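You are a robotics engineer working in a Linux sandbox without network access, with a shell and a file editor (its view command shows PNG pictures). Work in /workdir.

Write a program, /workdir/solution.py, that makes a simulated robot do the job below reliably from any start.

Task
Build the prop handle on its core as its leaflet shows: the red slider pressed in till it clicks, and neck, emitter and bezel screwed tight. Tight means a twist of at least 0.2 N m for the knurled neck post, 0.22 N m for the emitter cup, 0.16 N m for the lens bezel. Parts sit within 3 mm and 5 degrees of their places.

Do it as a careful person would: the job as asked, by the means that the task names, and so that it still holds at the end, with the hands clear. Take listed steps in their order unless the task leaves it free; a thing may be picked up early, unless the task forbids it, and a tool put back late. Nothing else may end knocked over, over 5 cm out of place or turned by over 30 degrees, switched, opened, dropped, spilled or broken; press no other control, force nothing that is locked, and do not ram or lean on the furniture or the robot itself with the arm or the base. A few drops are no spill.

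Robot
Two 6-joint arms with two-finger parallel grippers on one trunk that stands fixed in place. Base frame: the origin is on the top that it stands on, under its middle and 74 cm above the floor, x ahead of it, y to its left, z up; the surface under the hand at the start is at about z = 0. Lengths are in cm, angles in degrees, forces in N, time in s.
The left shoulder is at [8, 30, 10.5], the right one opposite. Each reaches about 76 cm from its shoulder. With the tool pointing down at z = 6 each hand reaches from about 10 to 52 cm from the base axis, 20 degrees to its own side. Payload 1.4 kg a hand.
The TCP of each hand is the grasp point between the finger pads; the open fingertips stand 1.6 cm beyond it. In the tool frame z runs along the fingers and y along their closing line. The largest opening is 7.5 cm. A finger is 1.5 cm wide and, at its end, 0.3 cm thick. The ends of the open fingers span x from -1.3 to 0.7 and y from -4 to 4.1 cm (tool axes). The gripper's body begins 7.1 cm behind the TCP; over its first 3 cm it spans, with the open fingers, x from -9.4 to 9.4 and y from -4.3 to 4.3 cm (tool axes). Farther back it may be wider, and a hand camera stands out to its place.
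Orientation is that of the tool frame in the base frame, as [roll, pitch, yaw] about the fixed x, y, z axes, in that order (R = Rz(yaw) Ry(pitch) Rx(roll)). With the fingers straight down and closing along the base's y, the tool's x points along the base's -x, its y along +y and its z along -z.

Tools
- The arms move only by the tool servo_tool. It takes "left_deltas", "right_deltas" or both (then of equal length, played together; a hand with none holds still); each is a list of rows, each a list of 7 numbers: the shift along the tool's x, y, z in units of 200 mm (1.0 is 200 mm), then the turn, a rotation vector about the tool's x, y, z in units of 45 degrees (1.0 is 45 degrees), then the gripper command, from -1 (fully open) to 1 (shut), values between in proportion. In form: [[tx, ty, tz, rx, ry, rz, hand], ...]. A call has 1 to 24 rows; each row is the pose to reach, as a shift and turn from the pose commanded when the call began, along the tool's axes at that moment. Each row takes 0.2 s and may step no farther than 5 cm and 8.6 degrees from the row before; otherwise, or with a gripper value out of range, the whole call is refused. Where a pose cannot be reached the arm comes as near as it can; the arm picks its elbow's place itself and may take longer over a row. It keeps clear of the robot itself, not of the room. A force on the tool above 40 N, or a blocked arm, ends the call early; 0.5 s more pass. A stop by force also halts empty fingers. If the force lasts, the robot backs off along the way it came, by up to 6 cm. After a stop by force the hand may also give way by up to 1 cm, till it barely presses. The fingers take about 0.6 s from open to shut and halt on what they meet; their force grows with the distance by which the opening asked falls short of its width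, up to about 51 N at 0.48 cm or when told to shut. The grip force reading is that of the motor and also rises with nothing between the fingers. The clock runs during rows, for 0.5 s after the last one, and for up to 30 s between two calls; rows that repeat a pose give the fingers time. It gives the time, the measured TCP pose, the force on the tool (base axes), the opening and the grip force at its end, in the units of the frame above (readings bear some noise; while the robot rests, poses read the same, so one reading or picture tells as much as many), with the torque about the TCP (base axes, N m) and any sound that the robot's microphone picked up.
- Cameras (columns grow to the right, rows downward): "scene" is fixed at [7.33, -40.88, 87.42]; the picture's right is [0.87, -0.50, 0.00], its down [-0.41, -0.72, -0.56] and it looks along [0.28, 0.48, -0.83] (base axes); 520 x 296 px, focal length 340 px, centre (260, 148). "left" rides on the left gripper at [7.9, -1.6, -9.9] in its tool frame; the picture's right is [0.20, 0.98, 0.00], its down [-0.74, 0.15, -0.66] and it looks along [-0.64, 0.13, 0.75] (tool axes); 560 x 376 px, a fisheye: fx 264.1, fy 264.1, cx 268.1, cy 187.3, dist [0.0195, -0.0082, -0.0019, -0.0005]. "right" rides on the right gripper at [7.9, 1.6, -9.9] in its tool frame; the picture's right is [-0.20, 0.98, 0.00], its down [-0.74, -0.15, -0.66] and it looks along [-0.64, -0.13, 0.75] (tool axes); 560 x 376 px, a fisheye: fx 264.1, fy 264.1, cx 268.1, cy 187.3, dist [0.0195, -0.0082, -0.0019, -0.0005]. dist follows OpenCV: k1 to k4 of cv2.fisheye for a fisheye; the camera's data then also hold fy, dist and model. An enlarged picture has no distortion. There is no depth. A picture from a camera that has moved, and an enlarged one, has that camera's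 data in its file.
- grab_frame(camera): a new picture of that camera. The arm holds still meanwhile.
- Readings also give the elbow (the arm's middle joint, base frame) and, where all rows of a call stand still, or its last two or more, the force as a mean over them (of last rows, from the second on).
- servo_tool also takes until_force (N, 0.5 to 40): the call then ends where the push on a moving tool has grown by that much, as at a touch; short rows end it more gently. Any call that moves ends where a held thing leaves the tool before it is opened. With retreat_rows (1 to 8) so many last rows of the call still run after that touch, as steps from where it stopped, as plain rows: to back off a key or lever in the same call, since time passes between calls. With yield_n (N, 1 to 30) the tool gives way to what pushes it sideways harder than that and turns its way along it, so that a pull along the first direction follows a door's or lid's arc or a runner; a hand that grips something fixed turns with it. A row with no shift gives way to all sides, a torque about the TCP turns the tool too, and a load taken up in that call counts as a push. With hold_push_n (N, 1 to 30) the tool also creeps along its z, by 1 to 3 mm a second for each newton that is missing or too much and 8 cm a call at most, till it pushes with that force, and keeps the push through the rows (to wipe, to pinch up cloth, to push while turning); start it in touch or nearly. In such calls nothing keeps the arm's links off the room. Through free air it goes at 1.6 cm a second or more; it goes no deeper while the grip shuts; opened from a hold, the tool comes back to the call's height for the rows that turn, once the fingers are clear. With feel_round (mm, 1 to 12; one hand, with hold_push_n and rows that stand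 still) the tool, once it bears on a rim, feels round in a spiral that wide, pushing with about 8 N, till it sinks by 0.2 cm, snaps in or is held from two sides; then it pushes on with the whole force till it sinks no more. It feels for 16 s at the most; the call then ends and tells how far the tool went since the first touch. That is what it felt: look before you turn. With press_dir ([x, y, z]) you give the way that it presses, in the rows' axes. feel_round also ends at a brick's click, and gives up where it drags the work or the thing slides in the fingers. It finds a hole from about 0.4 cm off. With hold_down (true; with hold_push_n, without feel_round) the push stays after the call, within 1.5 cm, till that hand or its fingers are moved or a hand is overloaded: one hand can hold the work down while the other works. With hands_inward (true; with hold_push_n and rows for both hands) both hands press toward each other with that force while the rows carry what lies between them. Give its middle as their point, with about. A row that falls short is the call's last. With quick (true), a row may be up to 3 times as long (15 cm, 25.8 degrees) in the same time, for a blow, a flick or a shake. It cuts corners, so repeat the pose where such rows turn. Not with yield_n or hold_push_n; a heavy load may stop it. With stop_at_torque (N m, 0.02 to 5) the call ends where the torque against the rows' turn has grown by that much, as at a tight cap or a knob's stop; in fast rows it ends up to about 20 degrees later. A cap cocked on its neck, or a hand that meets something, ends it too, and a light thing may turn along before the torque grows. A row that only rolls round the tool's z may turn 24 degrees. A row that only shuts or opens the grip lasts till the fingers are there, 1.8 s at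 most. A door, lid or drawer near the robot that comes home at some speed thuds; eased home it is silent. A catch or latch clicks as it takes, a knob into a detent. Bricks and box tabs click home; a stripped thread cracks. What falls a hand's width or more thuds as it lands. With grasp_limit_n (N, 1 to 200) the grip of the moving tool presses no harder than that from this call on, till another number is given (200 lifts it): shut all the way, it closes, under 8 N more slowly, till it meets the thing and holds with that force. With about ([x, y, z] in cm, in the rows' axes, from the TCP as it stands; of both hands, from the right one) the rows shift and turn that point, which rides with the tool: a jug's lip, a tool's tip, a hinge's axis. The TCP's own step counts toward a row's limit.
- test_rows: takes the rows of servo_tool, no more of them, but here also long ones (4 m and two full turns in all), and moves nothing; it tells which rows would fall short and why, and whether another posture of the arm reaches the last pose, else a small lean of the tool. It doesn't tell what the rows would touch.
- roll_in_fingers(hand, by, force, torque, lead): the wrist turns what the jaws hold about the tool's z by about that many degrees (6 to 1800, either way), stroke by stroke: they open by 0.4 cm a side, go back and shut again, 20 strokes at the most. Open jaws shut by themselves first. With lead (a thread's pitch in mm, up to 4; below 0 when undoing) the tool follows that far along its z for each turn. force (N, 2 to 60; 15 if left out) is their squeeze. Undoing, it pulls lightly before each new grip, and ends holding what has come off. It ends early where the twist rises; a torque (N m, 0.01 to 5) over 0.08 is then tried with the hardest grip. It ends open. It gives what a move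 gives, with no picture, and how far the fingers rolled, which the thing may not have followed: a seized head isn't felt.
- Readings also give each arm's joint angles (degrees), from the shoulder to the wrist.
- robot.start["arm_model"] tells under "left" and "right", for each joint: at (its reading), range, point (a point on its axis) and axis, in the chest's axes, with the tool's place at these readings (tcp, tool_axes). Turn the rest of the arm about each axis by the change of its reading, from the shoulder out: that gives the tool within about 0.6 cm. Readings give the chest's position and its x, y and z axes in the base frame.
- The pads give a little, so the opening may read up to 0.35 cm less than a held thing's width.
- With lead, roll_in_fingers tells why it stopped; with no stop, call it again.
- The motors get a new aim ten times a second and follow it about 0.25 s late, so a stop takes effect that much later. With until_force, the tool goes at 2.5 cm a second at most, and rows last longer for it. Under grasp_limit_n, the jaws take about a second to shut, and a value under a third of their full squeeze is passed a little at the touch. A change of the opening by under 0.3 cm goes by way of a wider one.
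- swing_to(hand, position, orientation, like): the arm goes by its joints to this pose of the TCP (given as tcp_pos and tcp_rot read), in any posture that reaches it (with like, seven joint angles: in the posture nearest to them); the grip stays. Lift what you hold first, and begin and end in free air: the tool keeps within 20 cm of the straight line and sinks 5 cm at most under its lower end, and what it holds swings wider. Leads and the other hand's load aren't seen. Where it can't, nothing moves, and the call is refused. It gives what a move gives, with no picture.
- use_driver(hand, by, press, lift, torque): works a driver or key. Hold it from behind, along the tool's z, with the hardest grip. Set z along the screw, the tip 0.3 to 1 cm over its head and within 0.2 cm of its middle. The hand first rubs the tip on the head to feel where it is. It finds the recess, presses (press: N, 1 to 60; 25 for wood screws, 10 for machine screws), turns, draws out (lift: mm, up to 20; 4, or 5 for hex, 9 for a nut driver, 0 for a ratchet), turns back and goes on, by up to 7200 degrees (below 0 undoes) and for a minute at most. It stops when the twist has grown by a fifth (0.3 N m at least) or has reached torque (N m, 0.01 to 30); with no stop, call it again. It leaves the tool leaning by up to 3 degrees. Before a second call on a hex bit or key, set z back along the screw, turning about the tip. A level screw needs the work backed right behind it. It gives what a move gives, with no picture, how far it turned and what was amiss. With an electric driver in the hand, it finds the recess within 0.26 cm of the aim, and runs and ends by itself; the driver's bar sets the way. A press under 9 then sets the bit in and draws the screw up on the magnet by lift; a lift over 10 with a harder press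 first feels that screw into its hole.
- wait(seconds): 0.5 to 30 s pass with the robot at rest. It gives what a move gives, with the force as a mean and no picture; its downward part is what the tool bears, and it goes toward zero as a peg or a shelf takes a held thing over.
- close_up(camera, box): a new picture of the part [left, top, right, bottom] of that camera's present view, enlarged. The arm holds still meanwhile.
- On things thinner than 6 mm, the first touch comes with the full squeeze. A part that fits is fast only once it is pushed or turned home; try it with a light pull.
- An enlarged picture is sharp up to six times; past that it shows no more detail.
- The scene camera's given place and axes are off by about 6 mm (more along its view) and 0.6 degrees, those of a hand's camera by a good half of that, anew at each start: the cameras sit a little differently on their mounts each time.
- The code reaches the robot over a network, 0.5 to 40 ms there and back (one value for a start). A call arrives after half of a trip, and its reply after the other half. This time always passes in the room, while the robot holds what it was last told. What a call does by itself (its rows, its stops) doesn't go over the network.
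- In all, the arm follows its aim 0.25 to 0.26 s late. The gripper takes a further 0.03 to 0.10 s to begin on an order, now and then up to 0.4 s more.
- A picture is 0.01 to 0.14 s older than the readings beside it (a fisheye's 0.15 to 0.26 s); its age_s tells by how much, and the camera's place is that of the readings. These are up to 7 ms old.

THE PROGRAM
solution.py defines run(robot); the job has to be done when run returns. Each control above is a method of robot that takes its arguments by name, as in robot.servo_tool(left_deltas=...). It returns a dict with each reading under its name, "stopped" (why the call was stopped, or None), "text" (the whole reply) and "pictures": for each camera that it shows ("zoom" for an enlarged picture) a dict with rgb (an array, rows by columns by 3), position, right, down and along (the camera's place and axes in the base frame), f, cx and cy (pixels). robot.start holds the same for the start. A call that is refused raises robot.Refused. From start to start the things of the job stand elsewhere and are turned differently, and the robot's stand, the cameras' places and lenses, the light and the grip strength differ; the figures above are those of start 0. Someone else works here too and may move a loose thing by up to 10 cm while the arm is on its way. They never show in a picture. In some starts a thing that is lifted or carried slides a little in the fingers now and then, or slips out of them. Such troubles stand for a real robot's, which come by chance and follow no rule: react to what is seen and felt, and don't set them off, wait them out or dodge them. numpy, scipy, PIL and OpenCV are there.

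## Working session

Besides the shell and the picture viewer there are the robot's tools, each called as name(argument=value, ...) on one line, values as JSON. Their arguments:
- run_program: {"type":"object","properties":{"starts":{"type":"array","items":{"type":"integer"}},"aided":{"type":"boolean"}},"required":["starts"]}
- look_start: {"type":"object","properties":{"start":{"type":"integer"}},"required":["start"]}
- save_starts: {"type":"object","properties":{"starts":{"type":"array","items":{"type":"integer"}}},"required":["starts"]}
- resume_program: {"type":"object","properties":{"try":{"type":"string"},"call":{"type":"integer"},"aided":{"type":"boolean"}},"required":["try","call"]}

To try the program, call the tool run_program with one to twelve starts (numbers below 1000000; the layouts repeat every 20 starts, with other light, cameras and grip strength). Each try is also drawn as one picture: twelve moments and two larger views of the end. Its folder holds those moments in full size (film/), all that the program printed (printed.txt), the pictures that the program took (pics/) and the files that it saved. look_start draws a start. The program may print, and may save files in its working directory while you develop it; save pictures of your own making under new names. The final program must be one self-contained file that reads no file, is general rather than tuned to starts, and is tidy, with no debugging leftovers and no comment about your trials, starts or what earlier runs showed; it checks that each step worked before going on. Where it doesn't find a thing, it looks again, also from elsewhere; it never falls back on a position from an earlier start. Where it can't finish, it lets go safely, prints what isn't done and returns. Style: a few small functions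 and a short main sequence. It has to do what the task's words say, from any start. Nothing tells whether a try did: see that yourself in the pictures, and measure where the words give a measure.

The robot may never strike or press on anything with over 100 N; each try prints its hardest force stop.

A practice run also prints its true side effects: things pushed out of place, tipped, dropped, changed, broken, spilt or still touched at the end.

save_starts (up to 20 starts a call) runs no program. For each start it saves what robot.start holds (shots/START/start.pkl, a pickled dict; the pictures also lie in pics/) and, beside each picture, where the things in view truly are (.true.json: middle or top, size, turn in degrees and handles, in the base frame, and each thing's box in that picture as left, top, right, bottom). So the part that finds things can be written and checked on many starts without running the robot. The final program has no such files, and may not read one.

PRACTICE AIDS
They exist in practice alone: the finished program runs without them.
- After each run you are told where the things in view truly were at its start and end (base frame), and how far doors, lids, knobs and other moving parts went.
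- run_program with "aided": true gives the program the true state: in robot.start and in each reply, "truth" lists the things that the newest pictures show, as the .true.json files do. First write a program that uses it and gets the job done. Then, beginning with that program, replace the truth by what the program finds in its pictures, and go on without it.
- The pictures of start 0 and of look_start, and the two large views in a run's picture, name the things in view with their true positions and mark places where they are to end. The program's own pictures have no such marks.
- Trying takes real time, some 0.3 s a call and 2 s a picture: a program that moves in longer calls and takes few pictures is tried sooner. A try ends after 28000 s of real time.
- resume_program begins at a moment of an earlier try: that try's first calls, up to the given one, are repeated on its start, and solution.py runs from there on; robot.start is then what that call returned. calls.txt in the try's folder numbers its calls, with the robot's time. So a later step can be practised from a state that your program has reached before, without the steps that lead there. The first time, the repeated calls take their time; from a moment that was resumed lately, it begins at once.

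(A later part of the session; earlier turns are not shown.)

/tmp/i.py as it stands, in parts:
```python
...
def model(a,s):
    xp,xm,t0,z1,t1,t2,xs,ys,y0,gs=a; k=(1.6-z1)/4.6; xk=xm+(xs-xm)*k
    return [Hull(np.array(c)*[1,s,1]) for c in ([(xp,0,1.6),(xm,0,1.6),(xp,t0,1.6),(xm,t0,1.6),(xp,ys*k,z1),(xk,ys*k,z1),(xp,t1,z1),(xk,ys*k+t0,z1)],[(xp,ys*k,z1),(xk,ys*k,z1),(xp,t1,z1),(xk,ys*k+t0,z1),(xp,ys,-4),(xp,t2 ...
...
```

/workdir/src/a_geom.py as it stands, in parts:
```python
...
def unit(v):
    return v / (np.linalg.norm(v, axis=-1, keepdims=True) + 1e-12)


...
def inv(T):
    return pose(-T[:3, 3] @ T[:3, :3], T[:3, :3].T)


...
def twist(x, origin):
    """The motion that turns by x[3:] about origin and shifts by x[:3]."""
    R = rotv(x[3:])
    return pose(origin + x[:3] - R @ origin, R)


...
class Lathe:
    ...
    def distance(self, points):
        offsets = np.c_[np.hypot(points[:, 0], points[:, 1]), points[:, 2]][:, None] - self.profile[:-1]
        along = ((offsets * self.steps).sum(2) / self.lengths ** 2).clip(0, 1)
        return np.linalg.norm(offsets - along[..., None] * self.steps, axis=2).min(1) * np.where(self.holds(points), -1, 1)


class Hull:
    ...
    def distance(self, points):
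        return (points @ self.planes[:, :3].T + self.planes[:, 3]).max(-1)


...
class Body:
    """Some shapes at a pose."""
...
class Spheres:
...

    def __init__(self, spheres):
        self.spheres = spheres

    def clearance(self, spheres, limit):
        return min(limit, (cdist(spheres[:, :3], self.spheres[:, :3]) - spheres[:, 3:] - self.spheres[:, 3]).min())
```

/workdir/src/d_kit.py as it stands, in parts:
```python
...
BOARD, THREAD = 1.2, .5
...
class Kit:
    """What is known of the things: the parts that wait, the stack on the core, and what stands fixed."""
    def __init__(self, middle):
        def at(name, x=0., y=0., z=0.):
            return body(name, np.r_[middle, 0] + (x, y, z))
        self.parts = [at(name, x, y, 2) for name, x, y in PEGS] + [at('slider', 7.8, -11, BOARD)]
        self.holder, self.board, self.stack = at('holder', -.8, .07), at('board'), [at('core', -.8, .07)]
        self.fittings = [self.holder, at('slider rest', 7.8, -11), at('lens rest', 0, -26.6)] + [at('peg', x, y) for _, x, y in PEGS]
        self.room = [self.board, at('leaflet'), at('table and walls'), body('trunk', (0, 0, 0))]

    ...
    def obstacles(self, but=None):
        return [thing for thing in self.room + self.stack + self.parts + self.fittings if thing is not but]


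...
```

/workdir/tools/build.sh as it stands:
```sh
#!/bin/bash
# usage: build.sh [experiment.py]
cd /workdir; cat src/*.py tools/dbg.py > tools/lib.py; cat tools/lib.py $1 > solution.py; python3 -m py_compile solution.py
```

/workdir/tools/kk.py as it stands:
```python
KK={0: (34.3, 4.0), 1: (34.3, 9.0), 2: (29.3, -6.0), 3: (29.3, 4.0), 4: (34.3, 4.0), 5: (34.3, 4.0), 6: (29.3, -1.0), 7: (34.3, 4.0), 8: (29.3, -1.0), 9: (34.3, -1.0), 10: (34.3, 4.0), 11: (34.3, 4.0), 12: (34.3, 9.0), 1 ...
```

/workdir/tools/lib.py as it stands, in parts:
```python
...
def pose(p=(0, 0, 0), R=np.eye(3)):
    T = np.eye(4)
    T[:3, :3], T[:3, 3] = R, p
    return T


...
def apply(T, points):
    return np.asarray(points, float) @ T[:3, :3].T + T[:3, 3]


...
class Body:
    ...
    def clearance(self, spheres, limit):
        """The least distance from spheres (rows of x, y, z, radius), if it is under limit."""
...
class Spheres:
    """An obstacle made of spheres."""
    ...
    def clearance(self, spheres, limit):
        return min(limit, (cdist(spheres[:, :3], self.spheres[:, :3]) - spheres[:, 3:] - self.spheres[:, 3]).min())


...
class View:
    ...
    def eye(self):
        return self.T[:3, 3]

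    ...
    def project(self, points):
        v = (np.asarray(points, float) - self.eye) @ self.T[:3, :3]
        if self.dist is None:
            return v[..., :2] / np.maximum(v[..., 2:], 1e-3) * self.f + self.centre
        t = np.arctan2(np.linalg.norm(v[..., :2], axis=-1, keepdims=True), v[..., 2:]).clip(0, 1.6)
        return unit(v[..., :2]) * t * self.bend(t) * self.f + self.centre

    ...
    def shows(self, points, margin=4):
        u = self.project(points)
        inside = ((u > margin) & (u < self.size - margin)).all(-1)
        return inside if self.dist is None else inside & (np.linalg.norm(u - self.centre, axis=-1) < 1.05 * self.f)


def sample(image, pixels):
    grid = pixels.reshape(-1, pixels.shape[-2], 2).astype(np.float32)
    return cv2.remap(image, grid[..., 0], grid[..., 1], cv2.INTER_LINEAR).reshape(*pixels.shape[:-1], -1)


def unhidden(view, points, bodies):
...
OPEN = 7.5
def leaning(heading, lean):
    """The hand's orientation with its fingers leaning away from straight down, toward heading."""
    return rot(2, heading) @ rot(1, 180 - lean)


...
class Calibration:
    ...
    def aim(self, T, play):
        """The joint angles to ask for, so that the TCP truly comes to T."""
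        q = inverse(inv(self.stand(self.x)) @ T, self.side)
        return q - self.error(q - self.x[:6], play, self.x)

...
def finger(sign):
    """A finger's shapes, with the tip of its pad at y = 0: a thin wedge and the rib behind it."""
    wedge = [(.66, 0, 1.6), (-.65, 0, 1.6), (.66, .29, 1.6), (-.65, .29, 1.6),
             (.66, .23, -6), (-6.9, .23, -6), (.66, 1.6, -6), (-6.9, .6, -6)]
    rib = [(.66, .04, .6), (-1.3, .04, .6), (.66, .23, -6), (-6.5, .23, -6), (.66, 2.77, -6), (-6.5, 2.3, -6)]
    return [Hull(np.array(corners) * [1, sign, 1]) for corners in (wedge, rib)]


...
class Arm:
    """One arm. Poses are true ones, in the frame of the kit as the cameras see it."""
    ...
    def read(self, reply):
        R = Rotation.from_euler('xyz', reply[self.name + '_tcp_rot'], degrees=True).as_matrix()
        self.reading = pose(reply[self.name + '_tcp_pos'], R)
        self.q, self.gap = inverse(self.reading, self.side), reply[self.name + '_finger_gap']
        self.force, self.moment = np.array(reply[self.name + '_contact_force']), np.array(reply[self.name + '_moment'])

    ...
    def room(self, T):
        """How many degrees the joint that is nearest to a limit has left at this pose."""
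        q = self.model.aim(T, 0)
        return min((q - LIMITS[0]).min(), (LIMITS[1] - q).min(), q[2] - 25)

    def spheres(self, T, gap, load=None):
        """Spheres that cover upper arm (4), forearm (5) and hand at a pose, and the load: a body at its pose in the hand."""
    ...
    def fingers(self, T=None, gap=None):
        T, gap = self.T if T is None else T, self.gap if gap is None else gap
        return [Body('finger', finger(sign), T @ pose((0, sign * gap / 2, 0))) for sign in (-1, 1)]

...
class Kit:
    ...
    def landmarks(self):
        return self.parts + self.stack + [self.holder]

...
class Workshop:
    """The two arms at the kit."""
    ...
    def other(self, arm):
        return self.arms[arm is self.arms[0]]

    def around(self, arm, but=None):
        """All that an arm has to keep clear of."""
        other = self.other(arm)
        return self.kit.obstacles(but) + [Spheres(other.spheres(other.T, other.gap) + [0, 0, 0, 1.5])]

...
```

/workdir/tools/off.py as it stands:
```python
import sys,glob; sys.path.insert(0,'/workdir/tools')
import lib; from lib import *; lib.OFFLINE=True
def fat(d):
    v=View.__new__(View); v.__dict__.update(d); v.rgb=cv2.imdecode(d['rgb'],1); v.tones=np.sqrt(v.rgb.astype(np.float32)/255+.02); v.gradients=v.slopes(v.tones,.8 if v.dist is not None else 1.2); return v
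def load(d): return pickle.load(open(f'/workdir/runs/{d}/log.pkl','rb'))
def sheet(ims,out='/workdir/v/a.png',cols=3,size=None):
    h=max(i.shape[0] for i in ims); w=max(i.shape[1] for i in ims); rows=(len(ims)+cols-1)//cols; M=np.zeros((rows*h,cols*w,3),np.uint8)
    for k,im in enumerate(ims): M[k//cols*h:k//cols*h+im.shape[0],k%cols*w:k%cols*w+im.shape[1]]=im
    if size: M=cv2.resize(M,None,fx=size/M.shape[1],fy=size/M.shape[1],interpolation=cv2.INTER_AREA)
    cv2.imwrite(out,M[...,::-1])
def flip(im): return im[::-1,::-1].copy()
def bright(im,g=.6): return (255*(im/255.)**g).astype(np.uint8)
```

resume_program(try="019_start13", call=340, aided=true)

```text
start 13: the program ran to its end; ended at 487 s after 2 calls; force stops 0; side effects: none; picture: runs/022_start13/film.png
truly, at the start (base frame, cm): belt ring middle [34.3, 24.1, 2.3], turned -90.0 degrees; ribbed collar middle [42.1, 40.0, 2.5], turned -90.0 degrees; leather grip ring middle [26.5, 32.5, 2.8], turned -90.0 degrees; brass spacer middle [34.3, 47.5, 2.3], turned -90.0 degrees; leather grip ring middle [42.1, 25.0, 2.8], turned -90.0 degrees; brass spacer middle [26.5, 40.0, 2.3], turned -90.0 degrees; leather grip ring middle [34.3, 32.5, 2.8], turned -90.0 degrees; brass spacer middle [26.5, 25.0, 2.3], turned -90.0 degrees; leather grip ring middle [42.1, 32.5, 2.8], turned -90.0 degrees; switch housing middle [33.6, 40.0, 4.1], turned -90.0 degrees; copper ring middle [26.5, -12.6, 2.4], turned -90.0 degrees; small cooling fin middle [26.5, 3.0, 2.5], turned -90.0 degrees; medium cooling fin middle [42.1, -12.6, 2.5], turned -90.0 degrees; large cooling fin middle [34.3, 3.0, 2.5], turned -90.0 degrees; lamp module middle [47.4, -7.1, 2.4], turned 19.0 degrees; green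 lens middle [17.7, 9.6, 1.0], turned 84.0 degrees
truly, at the end (base frame, cm): belt ring middle [33.5, 13.1, 3.8], turned -89.0 degrees; ribbed collar middle [33.5, 14.0, 4.6], turned -139.0 degrees; leather grip ring middle [33.5, 14.0, 5.9], turned -174.0 degrees; brass spacer middle [33.5, 14.0, 6.9], turned -138.0 degrees; leather grip ring middle [42.1, 25.0, 2.8], turned -90.0 degrees; brass spacer middle [26.5, 40.0, 2.3], turned -90.0 degrees; leather grip ring middle [34.3, 32.5, 2.8], turned -90.0 degrees; brass spacer middle [26.5, 25.0, 2.3], turned -90.0 degrees; leather grip ring middle [42.1, 32.5, 2.8], turned -90.0 degrees; switch housing middle [33.6, 40.0, 4.1], turned -90.0 degrees; copper ring middle [26.5, -12.6, 2.4], turned -90.0 degrees; small cooling fin middle [26.5, 3.0, 2.5], turned -90.0 degrees; medium cooling fin middle [42.1, -12.6, 2.5], turned -90.0 degrees; large cooling fin middle [34.3, 3.0, 2.5], turned -90.0 degrees; lamp module middle [47.4, -7.1, 2.4], turned 19.0 degrees; green lens middle [17.7, 9.6, 1.0], turned 84.0 degrees
TROUBLE the housing does not sit on the stack
```

resume_program(try="019_start2", call=306, aided=true)

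```text
start 2: the program ran to its end; ended at 466 s after 2 calls; force stops 0; side effects: none; picture: runs/023_start2/film.png
truly, at the start (base frame, cm): belt ring middle [29.3, 4.1, 2.3], turned -90.0 degrees; ribbed collar middle [37.1, 20.0, 2.5], turned -90.0 degrees; leather grip ring middle [21.5, 12.5, 2.8], turned -90.0 degrees; brass spacer middle [29.3, 27.5, 2.3], turned -90.0 degrees; leather grip ring middle [37.1, 5.0, 2.8], turned -90.0 degrees; brass spacer middle [21.5, 20.0, 2.3], turned -90.0 degrees; leather grip ring middle [29.3, 12.5, 2.8], turned -90.0 degrees; brass spacer middle [21.5, 5.0, 2.3], turned -90.0 degrees; leather grip ring middle [37.1, 12.5, 2.8], turned -90.0 degrees; switch housing middle [28.6, 20.0, 4.1], turned -90.0 degrees; copper ring middle [21.5, -32.6, 2.4], turned -90.0 degrees; small cooling fin middle [21.5, -17.0, 2.5], turned -90.0 degrees; medium cooling fin middle [37.1, -32.6, 2.5], turned -90.0 degrees; large cooling fin middle [29.3, -17.0, 2.5], turned -90.0 degrees; lamp module middle [12.3, -0.2, 1.2], turned -103.0 degrees; green lens middle [18.6, -8.5, 2.2], turned 99.0 degrees
truly, at the end (base frame, cm): belt ring middle [28.6, -6.8, 3.9], turned -85.0 degrees; ribbed collar middle [37.1, 20.0, 2.5], turned -90.0 degrees; leather grip ring middle [21.5, 12.5, 2.8], turned -90.0 degrees; brass spacer middle [28.5, -6.0, 4.4], turned 180.0 degrees; leather grip ring middle [37.1, 5.0, 2.8], turned -90.0 degrees; brass spacer middle [21.5, 20.0, 2.3], turned -90.0 degrees; leather grip ring middle [29.3, 12.5, 2.8], turned -90.0 degrees; brass spacer middle [21.5, 5.0, 2.3], turned -90.0 degrees; leather grip ring middle [33.5, -15.5, 2.9], turned 2.0 degrees; switch housing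 middle [28.6, 20.0, 4.1], turned -90.0 degrees; copper ring middle [21.5, -32.6, 2.4], turned -90.0 degrees; small cooling fin middle [21.5, -17.0, 2.5], turned -90.0 degrees; large cooling fin middle [29.3, -17.0, 2.5], turned -90.0 degrees; lamp module middle [12.3, -0.2, 1.2], turned -103.0 degrees; green lens middle [18.6, -8.5, 2.2], turned 99.0 degrees; switch slider middle [37.1, -17.0, 3.0], turned -90.0 degrees
TROUBLE the housing does not sit on the stack
```

```bash
cd /workdir; ls -ld --time-style=full-iso runs/02[2-9]*; for r in runs/02[23]*; do echo $r; grep "CHOOSE\|MEASURE\|DOWN\|SEAT\|PRESS\|TRUTH\|heard\|stopped" $r/trace.txt | sed 's/the force on the tool changed.*/FORCE/; s/the torque grew.*/TORQUE/' | cut -c1-220 | head -50; done
```

```text
drwxr-xr-x 5 agent agent 4096 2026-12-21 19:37:43.672063231 +0000 runs/022_start13
drwxr-xr-x 5 agent agent 4096 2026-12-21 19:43:15.828082975 +0000 runs/023_start2
runs/022_start13
runs/023_start2
```

```bash
cd /workdir; export OMP_NUM_THREADS=1 OPENBLAS_NUM_THREADS=1; python3 - <<'E'
p='src/a_geom.py'; s=open(p).read()
s=s.replace('''    def __init__(self, spheres):
        self.spheres = spheres
''','''    def __init__(self, spheres):
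        self.spheres, self.T, self.shapes = spheres, np.eye(4), [self]

    def hides(self, points, eye):
        offsets = self.spheres[:, :3] - eye
        along = np.clip(unit(points - eye) @ offsets.T, 0, np.linalg.norm(points - eye, axis=1)[:, None])
        return ((offsets ** 2).sum(1) - along ** 2 < self.spheres[:, 3] ** 2).any(1)
''')
open(p,'w').write(s)
p='src/d_kit.py'; s=open(p).read()
s+='''def chroma(tones):
    logs = 2 * np.log(tones)
    return logs - logs.mean(-1, keepdims=True)


def strangers(view, kit, blockers, cell=.3):
    """Places and colours (against the board's) of things in a view that are neither board, table nor known."""
    grid = np.stack(np.meshgrid(np.arange(-3, 66, cell), np.arange(-57, 60, cell), [BOARD / 2], indexing='ij'), -1)[:, :, 0]
    on_board = kit.board.shapes[0].distance(grid - kit.board.p) < 0
    grid[..., 2] = BOARD * on_board + .1
    free = unhidden(view, grid.reshape(-1, 3), [*blockers, *kit.obstacles(kit.board)]).reshape(on_board.shape)
    free = cv2.erode(free.astype(np.uint8), np.ones((3, 3))) > 0
    if (free & on_board).sum() < 100:
        return []
    tones = sample(cv2.GaussianBlur(view.tones, (0, 0), .7), view.project(grid).clip(0, view.size - 1))
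    usual = cv2.medianBlur((tones * 250).astype(np.uint8), 45) / 250
    odd = np.linalg.norm(chroma(tones) - chroma(usual), axis=-1) + .3 * np.abs(np.log(tones / usual).mean(-1)) * 2
    DEBUG.append((tones,odd,free))
    mask = cv2.morphologyEx((free & (odd > .3)).astype(np.uint8), cv2.MORPH_CLOSE, np.ones((2, 2)))
    count, labels = cv2.connectedComponents(cv2.morphologyEx(mask, cv2.MORPH_OPEN, np.ones((3, 3))))
    board, found = np.median(chroma(tones[free & on_board]), axis=0), []
    for label in range(1, count):
        own = labels == label
        if 1.5 < own.sum() * cell ** 2 < 60:
            place = grid[own].mean(0)
            found.append((place + (view.eye - place) / (view.eye - place)[2], np.median(chroma(tones[own]), axis=0) - board, own.sum() * cell ** 2))
    return found
DEBUG=[]

'''
open(p,'w').write(s)
E
tools/build.sh; cat > /tmp/t.py <<'E'
import sys; sys.path.insert(0,'tools')
from off import *
from kk import KK
class R: pass
ims=[]
for run,s,n in (('019_start0',0,10),('019_start2',2,11),('019_start13',13,12),('019_start3',3,13),('019_start2',2,0),('019_start3',3,0)):
    d=pickle.load(open(f'runs/{run}/fits/{n:03d}.pkl','rb')); v=fat(d['views'][0]); v.T=inv(twist(d['x'],d['origin']))@v.T
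    K=[T for nm,T in d['bodies'] if nm=='core'][0][:2,3]+(.8,-.07); kit=Kit(K)
    bl=[Body('finger',finger(sg),T) for (nm,T),sg in zip(d['blockers'],(-1,1,-1,1))]
    t=time.time(); f=strangers(v,kit,bl); print(run,n,round(time.time()-t,1),[(p[:2].round(0).tolist(),c.round(2).tolist(),round(a)) for p,c,a in f])
    tones,odd,free=DEBUG[-1]; a=(tones*250).clip(0,255).astype(np.uint8); b=np.dstack([(odd*400).clip(0,255)]*3).astype(np.uint8); b[~free]=(0,0,90)
    ims+= [flip(a),flip(b)]
sheet(ims,cols=4)
E
python3 /tmp/t.py
```

```text
019_start0 10 1.1 [([22.0, 21.0], [0.009999999776482582, -0.0, -0.0], 26), ([22.0, 47.0], [-0.05000000074505806, 0.0, 0.05000000074505806], 3), ([31.0, 47.0], [-0.03999999910593033, 0.0, 0.03999999910593033], 3), ([40.0, 20.0], [0.0, -0.009999999776482582, 0.0], 2), ([47.0, 1.0], [-0.4300000071525574, 0.3700000047683716, 0.07000000029802322], 11), ([52.0, -20.0], [-0.6399999856948853, -0.03999999910593033, 0.6800000071525574], 16)]
019_start2 11 1.4 [([18.0, -8.0], [-0.4099999964237213, 0.3400000035762787, 0.03999999910593033], 11), ([57.0, -46.0], [-0.05999999865889549, 0.009999999776482582, 0.05000000074505806], 36)]
019_start13 12 0.8 [([21.0, 35.0], [0.0, -0.0, 0.0], 25), ([46.0, -7.0], [-0.5699999928474426, -0.05000000074505806, 0.6399999856948853], 12)]
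019_start3 13 1.0 [([17.0, 23.0], [0.019999999552965164, -0.0, -0.009999999776482582], 27), ([17.0, 46.0], [-0.05999999865889549, 0.0, 0.05999999865889549], 8), ([27.0, 45.0], [-0.029999999329447746, -0.0, 0.03999999910593033], 2), ([36.0, 6.0], [-0.4300000071525574, 0.36000001430511475, 0.05999999865889549], 10)]
019_start2 0 2.4 [([16.0, -27.0], [-0.23000000417232513, -0.009999999776482582, 0.2199999988079071], 44), ([17.0, -15.0], [0.3799999952316284, -0.03999999910593033, -0.3199999928474426], 21), ([16.0, 6.0], [-0.33000001311302185, -0.09000000357627869, 0.4000000059604645], 4), ([19.0, 35.0], [-0.25999999046325684, 0.05000000074505806, 0.2199999988079071], 10), ([23.0, -2.0], [-0.41999998688697815, 0.36000001430511475, 0.07000000029802322], 6), ([25.0, 45.0], [-0.23999999463558197, -0.009999999776482582, 0.23999999463558197], 43), ([37.0, 45.0], [-0.11999999731779099, -0.009999999776482582, 0.12999999523162842], 14), ([35.0, 55.0], [-0.17000000178813934, -0.029999999329447746, 0.1899999976158142], 8), ([45.0, -52.0], [-0.1899999976158142, -0.019999999552965164, 0.2199999988079071], 19), ([44.0, 40.0], [-0.2199999988079071, -0.009999999776482582, 0.23000000417232513], 11), ([45.0, -41.0], [-0.18000000715255737, -0.019999999552965164, 0.20000000298023224], 10), ([49.0, -34.0], [-0.20000000298023224, -0.019999999552965164, 0.2199999988079071], 27), ([45.0, 57.0], [-0.12999999523162842, -0.029999999329447746, 0.1599999964237213], 11), ([50.0, -24.0], [-0.1599999964237213, -0.009999999776482582, 0.1899999976158142], 5), ([52.0, 45.0], [-0.20000000298023224, -0.009999999776482582, 0.2199999988079071], 14), ([51.0, 34.0], [-0.1899999976158142, -0.009999999776482582, 0.20999999344348907], 3), ([63.0, 35.0], [-0.20000000298023224, -0.019999999552965164, 0.2199999988079071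], 6), ([64.0, 43.0], [-0.20000000298023224, -0.0, 0.20000000298023224], 7)]
019_start3 0 1.8 [([11.0, 24.0], [-0.25, 0.009999999776482582, 0.25], 3), ([12.0, -30.0], [-0.3100000023841858, 0.0, 0.3100000023841858], 10), ([14.0, 38.0], [-0.20999999344348907, -0.0, 0.2199999988079071], 8), ([17.0, 32.0], [-0.20999999344348907, 0.019999999552965164, 0.20000000298023224], 9), ([18.0, -18.0], [-0.3799999952316284, -0.05999999865889549, 0.44999998807907104], 5), ([21.0, 15.0], [0.019999999552965164, -0.0, -0.019999999552965164], 4), ([23.0, -37.0], [0.36000001430511475, -0.029999999329447746, -0.33000001311302185], 13), ([23.0, -42.0], [-0.05999999865889549, 0.019999999552965164, 0.05000000074505806], 2), ([28.0, 57.0], [-0.18000000715255737, -0.009999999776482582, 0.18000000715255737], 11), ([38.0, 57.0], [-0.2199999988079071, 0.009999999776482582, 0.20000000298023224], 16), ([40.0, 2.0], [-0.3799999952316284, 0.3100000023841858, 0.05999999865889549], 7), ([45.0, -30.0], [-0.09000000357627869, -0.0, 0.11999999731779099], 27), ([50.0, 47.0], [-0.3199999928474426, 0.009999999776482582, 0.30000001192092896], 12), ([51.0, -22.0], [-0.25999999046325684, -0.009999999776482582, 0.27000001072883606], 3), ([51.0, 40.0], [-0.15000000596046448, 0.0, 0.15000000596046448], 6), ([53.0, -28.0], [-0.3400000035762787, 0.009999999776482582, 0.33000001311302185], 8), ([56.0, 33.0], [-0.1899999976158142, 0.0, 0.20000000298023224], 29), ([54.0, -31.0], [-0.3400000035762787, 0.0, 0.3400000035762787], 11), ([57.0, 39.0], [-0.029999999329447746, 0.0, 0.029999999329447746], 21), ([61.0, -37.0], [-0.28999999165534973, 0.009999999776482582, 0.2800000011920929], 24), ([61.0, -25.0], [-0.07999999821186066, 0.009999999776482582, 0.05999999865889549], 40)]
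```

View /workdir/v/a.png

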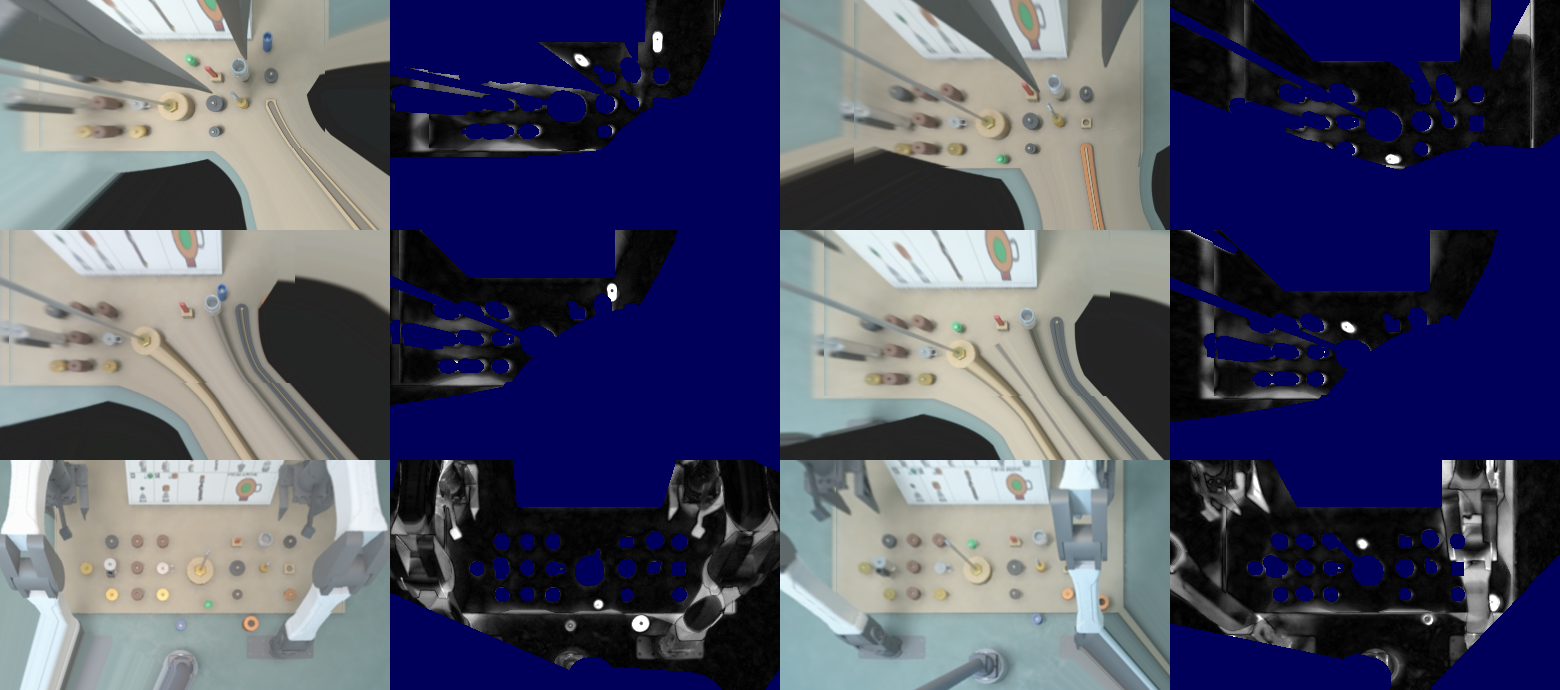

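```bash
cd /workdir; export OMP_NUM_THREADS=1 OPENBLAS_NUM_THREADS=1; cat > /tmp/t.py <<'E'
import sys; sys.path.insert(0,'tools')
from off import *
from kk import KK
class R: pass
r=R(); r.start=pickle.load(open(f'shots/0/start.pkl','rb')); ims=[]
for s in (0,2):
    w=Workshop.__new__(Workshop); w.kit=kit=Kit(np.array(KK[s])); w.arms=[Arm(r,'left'),Arm(r,'right')]
    grid=np.stack(np.meshgrid(np.arange(-3,66,.5),np.arange(-57,60,.5),[1.3],indexing='ij'),-1)[:,:,0]; tot=np.zeros(grid.shape[:2],int)
    for a in w.arms: a.q=a.model.aim(pose((26,32*a.side,17),leaning(0,30)),0)
    for a in w.arms[::-1]:
        for x,y,z,h,l in [(26,26,15,0,0),(24,20,15,-85,0),(38,24,15,-60,0),(26,36,14,55,0),(20,16,15,-30,0),(26,20,13,-125,0),(24,40,12,100,0)]:
            T=pose((x,y*a.side,z),leaning(h*a.side,l)); v=a.fisheye; v.T=T@a.mount; o=w.other(a)
            vis=unhidden(v,grid.reshape(-1,3),a.fingers(T,OPEN)+[Spheres(o.spheres(o.T,OPEN))]+kit.obstacles(kit.board)).reshape(tot.shape)&(np.linalg.norm(grid-v.eye,axis=-1)<50)
            tot+=vis
            if a.side<0: print(s,(x,y,z,h,l),round(a.room(T)),round(a.clearance(T,OPEN,w.around(a)),1),vis.mean().round(2))
    im=np.array([(0,0,0),(255,0,0),(255,160,0),(255,255,0),(0,255,0)],np.uint8)[tot.clip(0,4)]; ims.append(cv2.resize(flip(im),None,fx=3,fy=3,interpolation=0))
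sheet(ims,cols=2)
# colours and board edge
cols={}
for run in ('019_start0','019_start2','019_start13','019_start3'):
    for n in range(1,16):
        d=pickle.load(open(f'runs/{run}/fits/{n:03d}.pkl','rb'))
        if len(d['bodies'])<10: continue
        v=fat(d['views'][0]); v.T=inv(twist(d['x'],d['origin']))@v.T
        K=[T for nm,T in d['bodies'] if nm=='core'][0][:2,3]+(.8,-.07); kit=Kit(K); bl=[Body('finger',finger(sg),T) for (nm,T),sg in zip(d['blockers'],(-1,1,-1,1))]
        g=np.array([(K[0]+x,K[1]+y,1.2) for x in np.arange(-11,17,1.) for y in np.arange(-40,40,1.)]); g=g[unhidden(v,g,bl+kit.obstacles(kit.board))]
        b=np.median(chroma(sample(v.tones,v.project(g)[None])[0]),0)
        for p in kit.parts:
            if np.linalg.norm(p.p-v.eye)>35: continue
            q=apply(p.T,np.random.default_rng(0).uniform(-1,1,(60,3))*([.3,.6,1] if p.name=='slider' else [1,1,p.height/2.5 if p.name!='neck' else .7])+[0,0,{'neck':.9,'slider':2.4}.get(p.name,p.height/2)]); q=q[unhidden(v,q,bl+[o for o in kit.landmarks() if o is not p])]
            if len(q)>50: cols.setdefault(p.name,[]).append(np.median(chroma(sample(v.tones,v.project(q)[None])[0]),0)-b)
        for key,P,D in (('front',lambda t:(K[0]-12.8,K[1]+t,1.2),(1,0,0)),('right',lambda t:(K[0]+t/3,K[1]-43,1.2),(0,1,0)),('left',lambda t:(K[0]+t/3,K[1]+43,1.2),(0,1,0))):
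            pts=np.array([P(t) for t in np.arange(-35,35,1.)]); pts=pts[unhidden(v,pts,bl+kit.landmarks())&v.shows(pts,25)&(np.linalg.norm(pts-v.eye,axis=1)<40)]
            if len(pts)>12:
                o=np.arange(-2,2,.05); c=chroma(sample(v.tones,v.project(pts[:,None]+o[:,None]*np.array(D))))[...,0]; e=np.abs(np.diff(c.mean(0))); cols.setdefault(key,[]).append([o[e.argmax()]+.025,(v.eye-pts[0])@D,0])
for k,c in cols.items(): print(k,len(c),np.median(c,0),np.std(c,0), np.array(c)[:,:2].round(1).tolist() if k in('front','right','left') else '')
E
python3 /tmp/t.py
```

```text
0 (26, 26, 15, 0, 0) 7 2.0 0.24
0 (24, 20, 15, -85, 0) 6 2.0 0.22
0 (38, 24, 15, -60, 0) 4 2.0 0.22
0 (26, 36, 14, 55, 0) 9 2.0 0.2
0 (20, 16, 15, -30, 0) 6 2.0 0.28
0 (26, 20, 13, -125, 0) 10 2.0 0.22
0 (24, 40, 12, 100, 0) 13 2.0 0.14
2 (26, 26, 15, 0, 0) 7 2.0 0.22
2 (24, 20, 15, -85, 0) 6 2.0 0.18
2 (38, 24, 15, -60, 0) 4 2.0 0.18
2 (26, 36, 14, 55, 0) 9 2.0 0.2
2 (20, 16, 15, -30, 0) 6 2.0 0.25
2 (26, 20, 13, -125, 0) 10 2.0 0.21
2 (24, 40, 12, 100, 0) 13 2.0 0.16
belt ring 24 [-0.19 -0.01  0.2 ] [0.05 0.01 0.03] 
collar 17 [-0.2  -0.01  0.22] [0.01 0.01 0.01] 
leather ring 85 [ 0.15 -0.07 -0.08] [0.01 0.   0.01] 
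brass spacer 34 [ 0.21  0.17 -0.38] [0.05 0.01 0.05] 
housing 20 [-0.14 -0.01  0.17] [0.05 0.01 0.04] 
left 12 [  0.08 -22.67   0.  ] [0.04 4.85 0.  ] [[0.1, -20.9], [0.0, -22.6], [0.1, -14.8], [0.1, -22.7], [0.1, -22.7], [0.1, -14.8], [0.1, -23.3], [0.1, -14.8], [0.1, -28.3], [0.1, -22.9], [0.0, -15.0], [0.0, -28.8]]
front 17 [-0.47  5.49  0.  ] [0.04 1.67 0.  ] [[-0.5, 3.6], [-0.5, 6.7], [-0.5, 3.6], [-0.4, 7.1], [-0.5, 3.4], [-0.5, 6.4], [-0.5, 3.4], [-0.4, 7.1], [-0.5, 6.2], [-0.5, 3.4], [-0.5, 5.5], [-0.6, 3.3], [-0.4, 7.3], [-0.5, 3.2], [-0.5, 6.7], [-0.5, 3.6], [-0.4, 7.0]]
medium fin 20 [-0.2  -0.01  0.22] [0.01 0.01 0.01] 
large fin 20 [-0.2  -0.02  0.23] [0.02 0.01 0.01] 
neck 20 [ 0.29  0.17 -0.46] [0.07 0.02 0.08] 
cup 21 [-0.2  -0.01  0.21] [0.03 0.01 0.03] 
slider 20 [ 0.62 -0.29 -0.33] [0.03 0.02 0.01] 
right 12 [-0.02 22.45  0.  ] [0.06 4.93 0.  ] [[-0.0, 24.0], [0.1, 22.5], [-0.0, 14.9], [-0.1, 23.3], [-0.0, 15.0], [-0.0, 28.7], [0.1, 22.8], [0.0, 15.0], [-0.0, 28.6], [0.1, 21.8], [-0.1, 22.4], [-0.0, 14.5]]
small fin 17 [-0.2  -0.02  0.23] [0.03 0.01 0.03] 
copper ring 5 [ 0.33  0.01 -0.34] [0.03 0.   0.02] 
```

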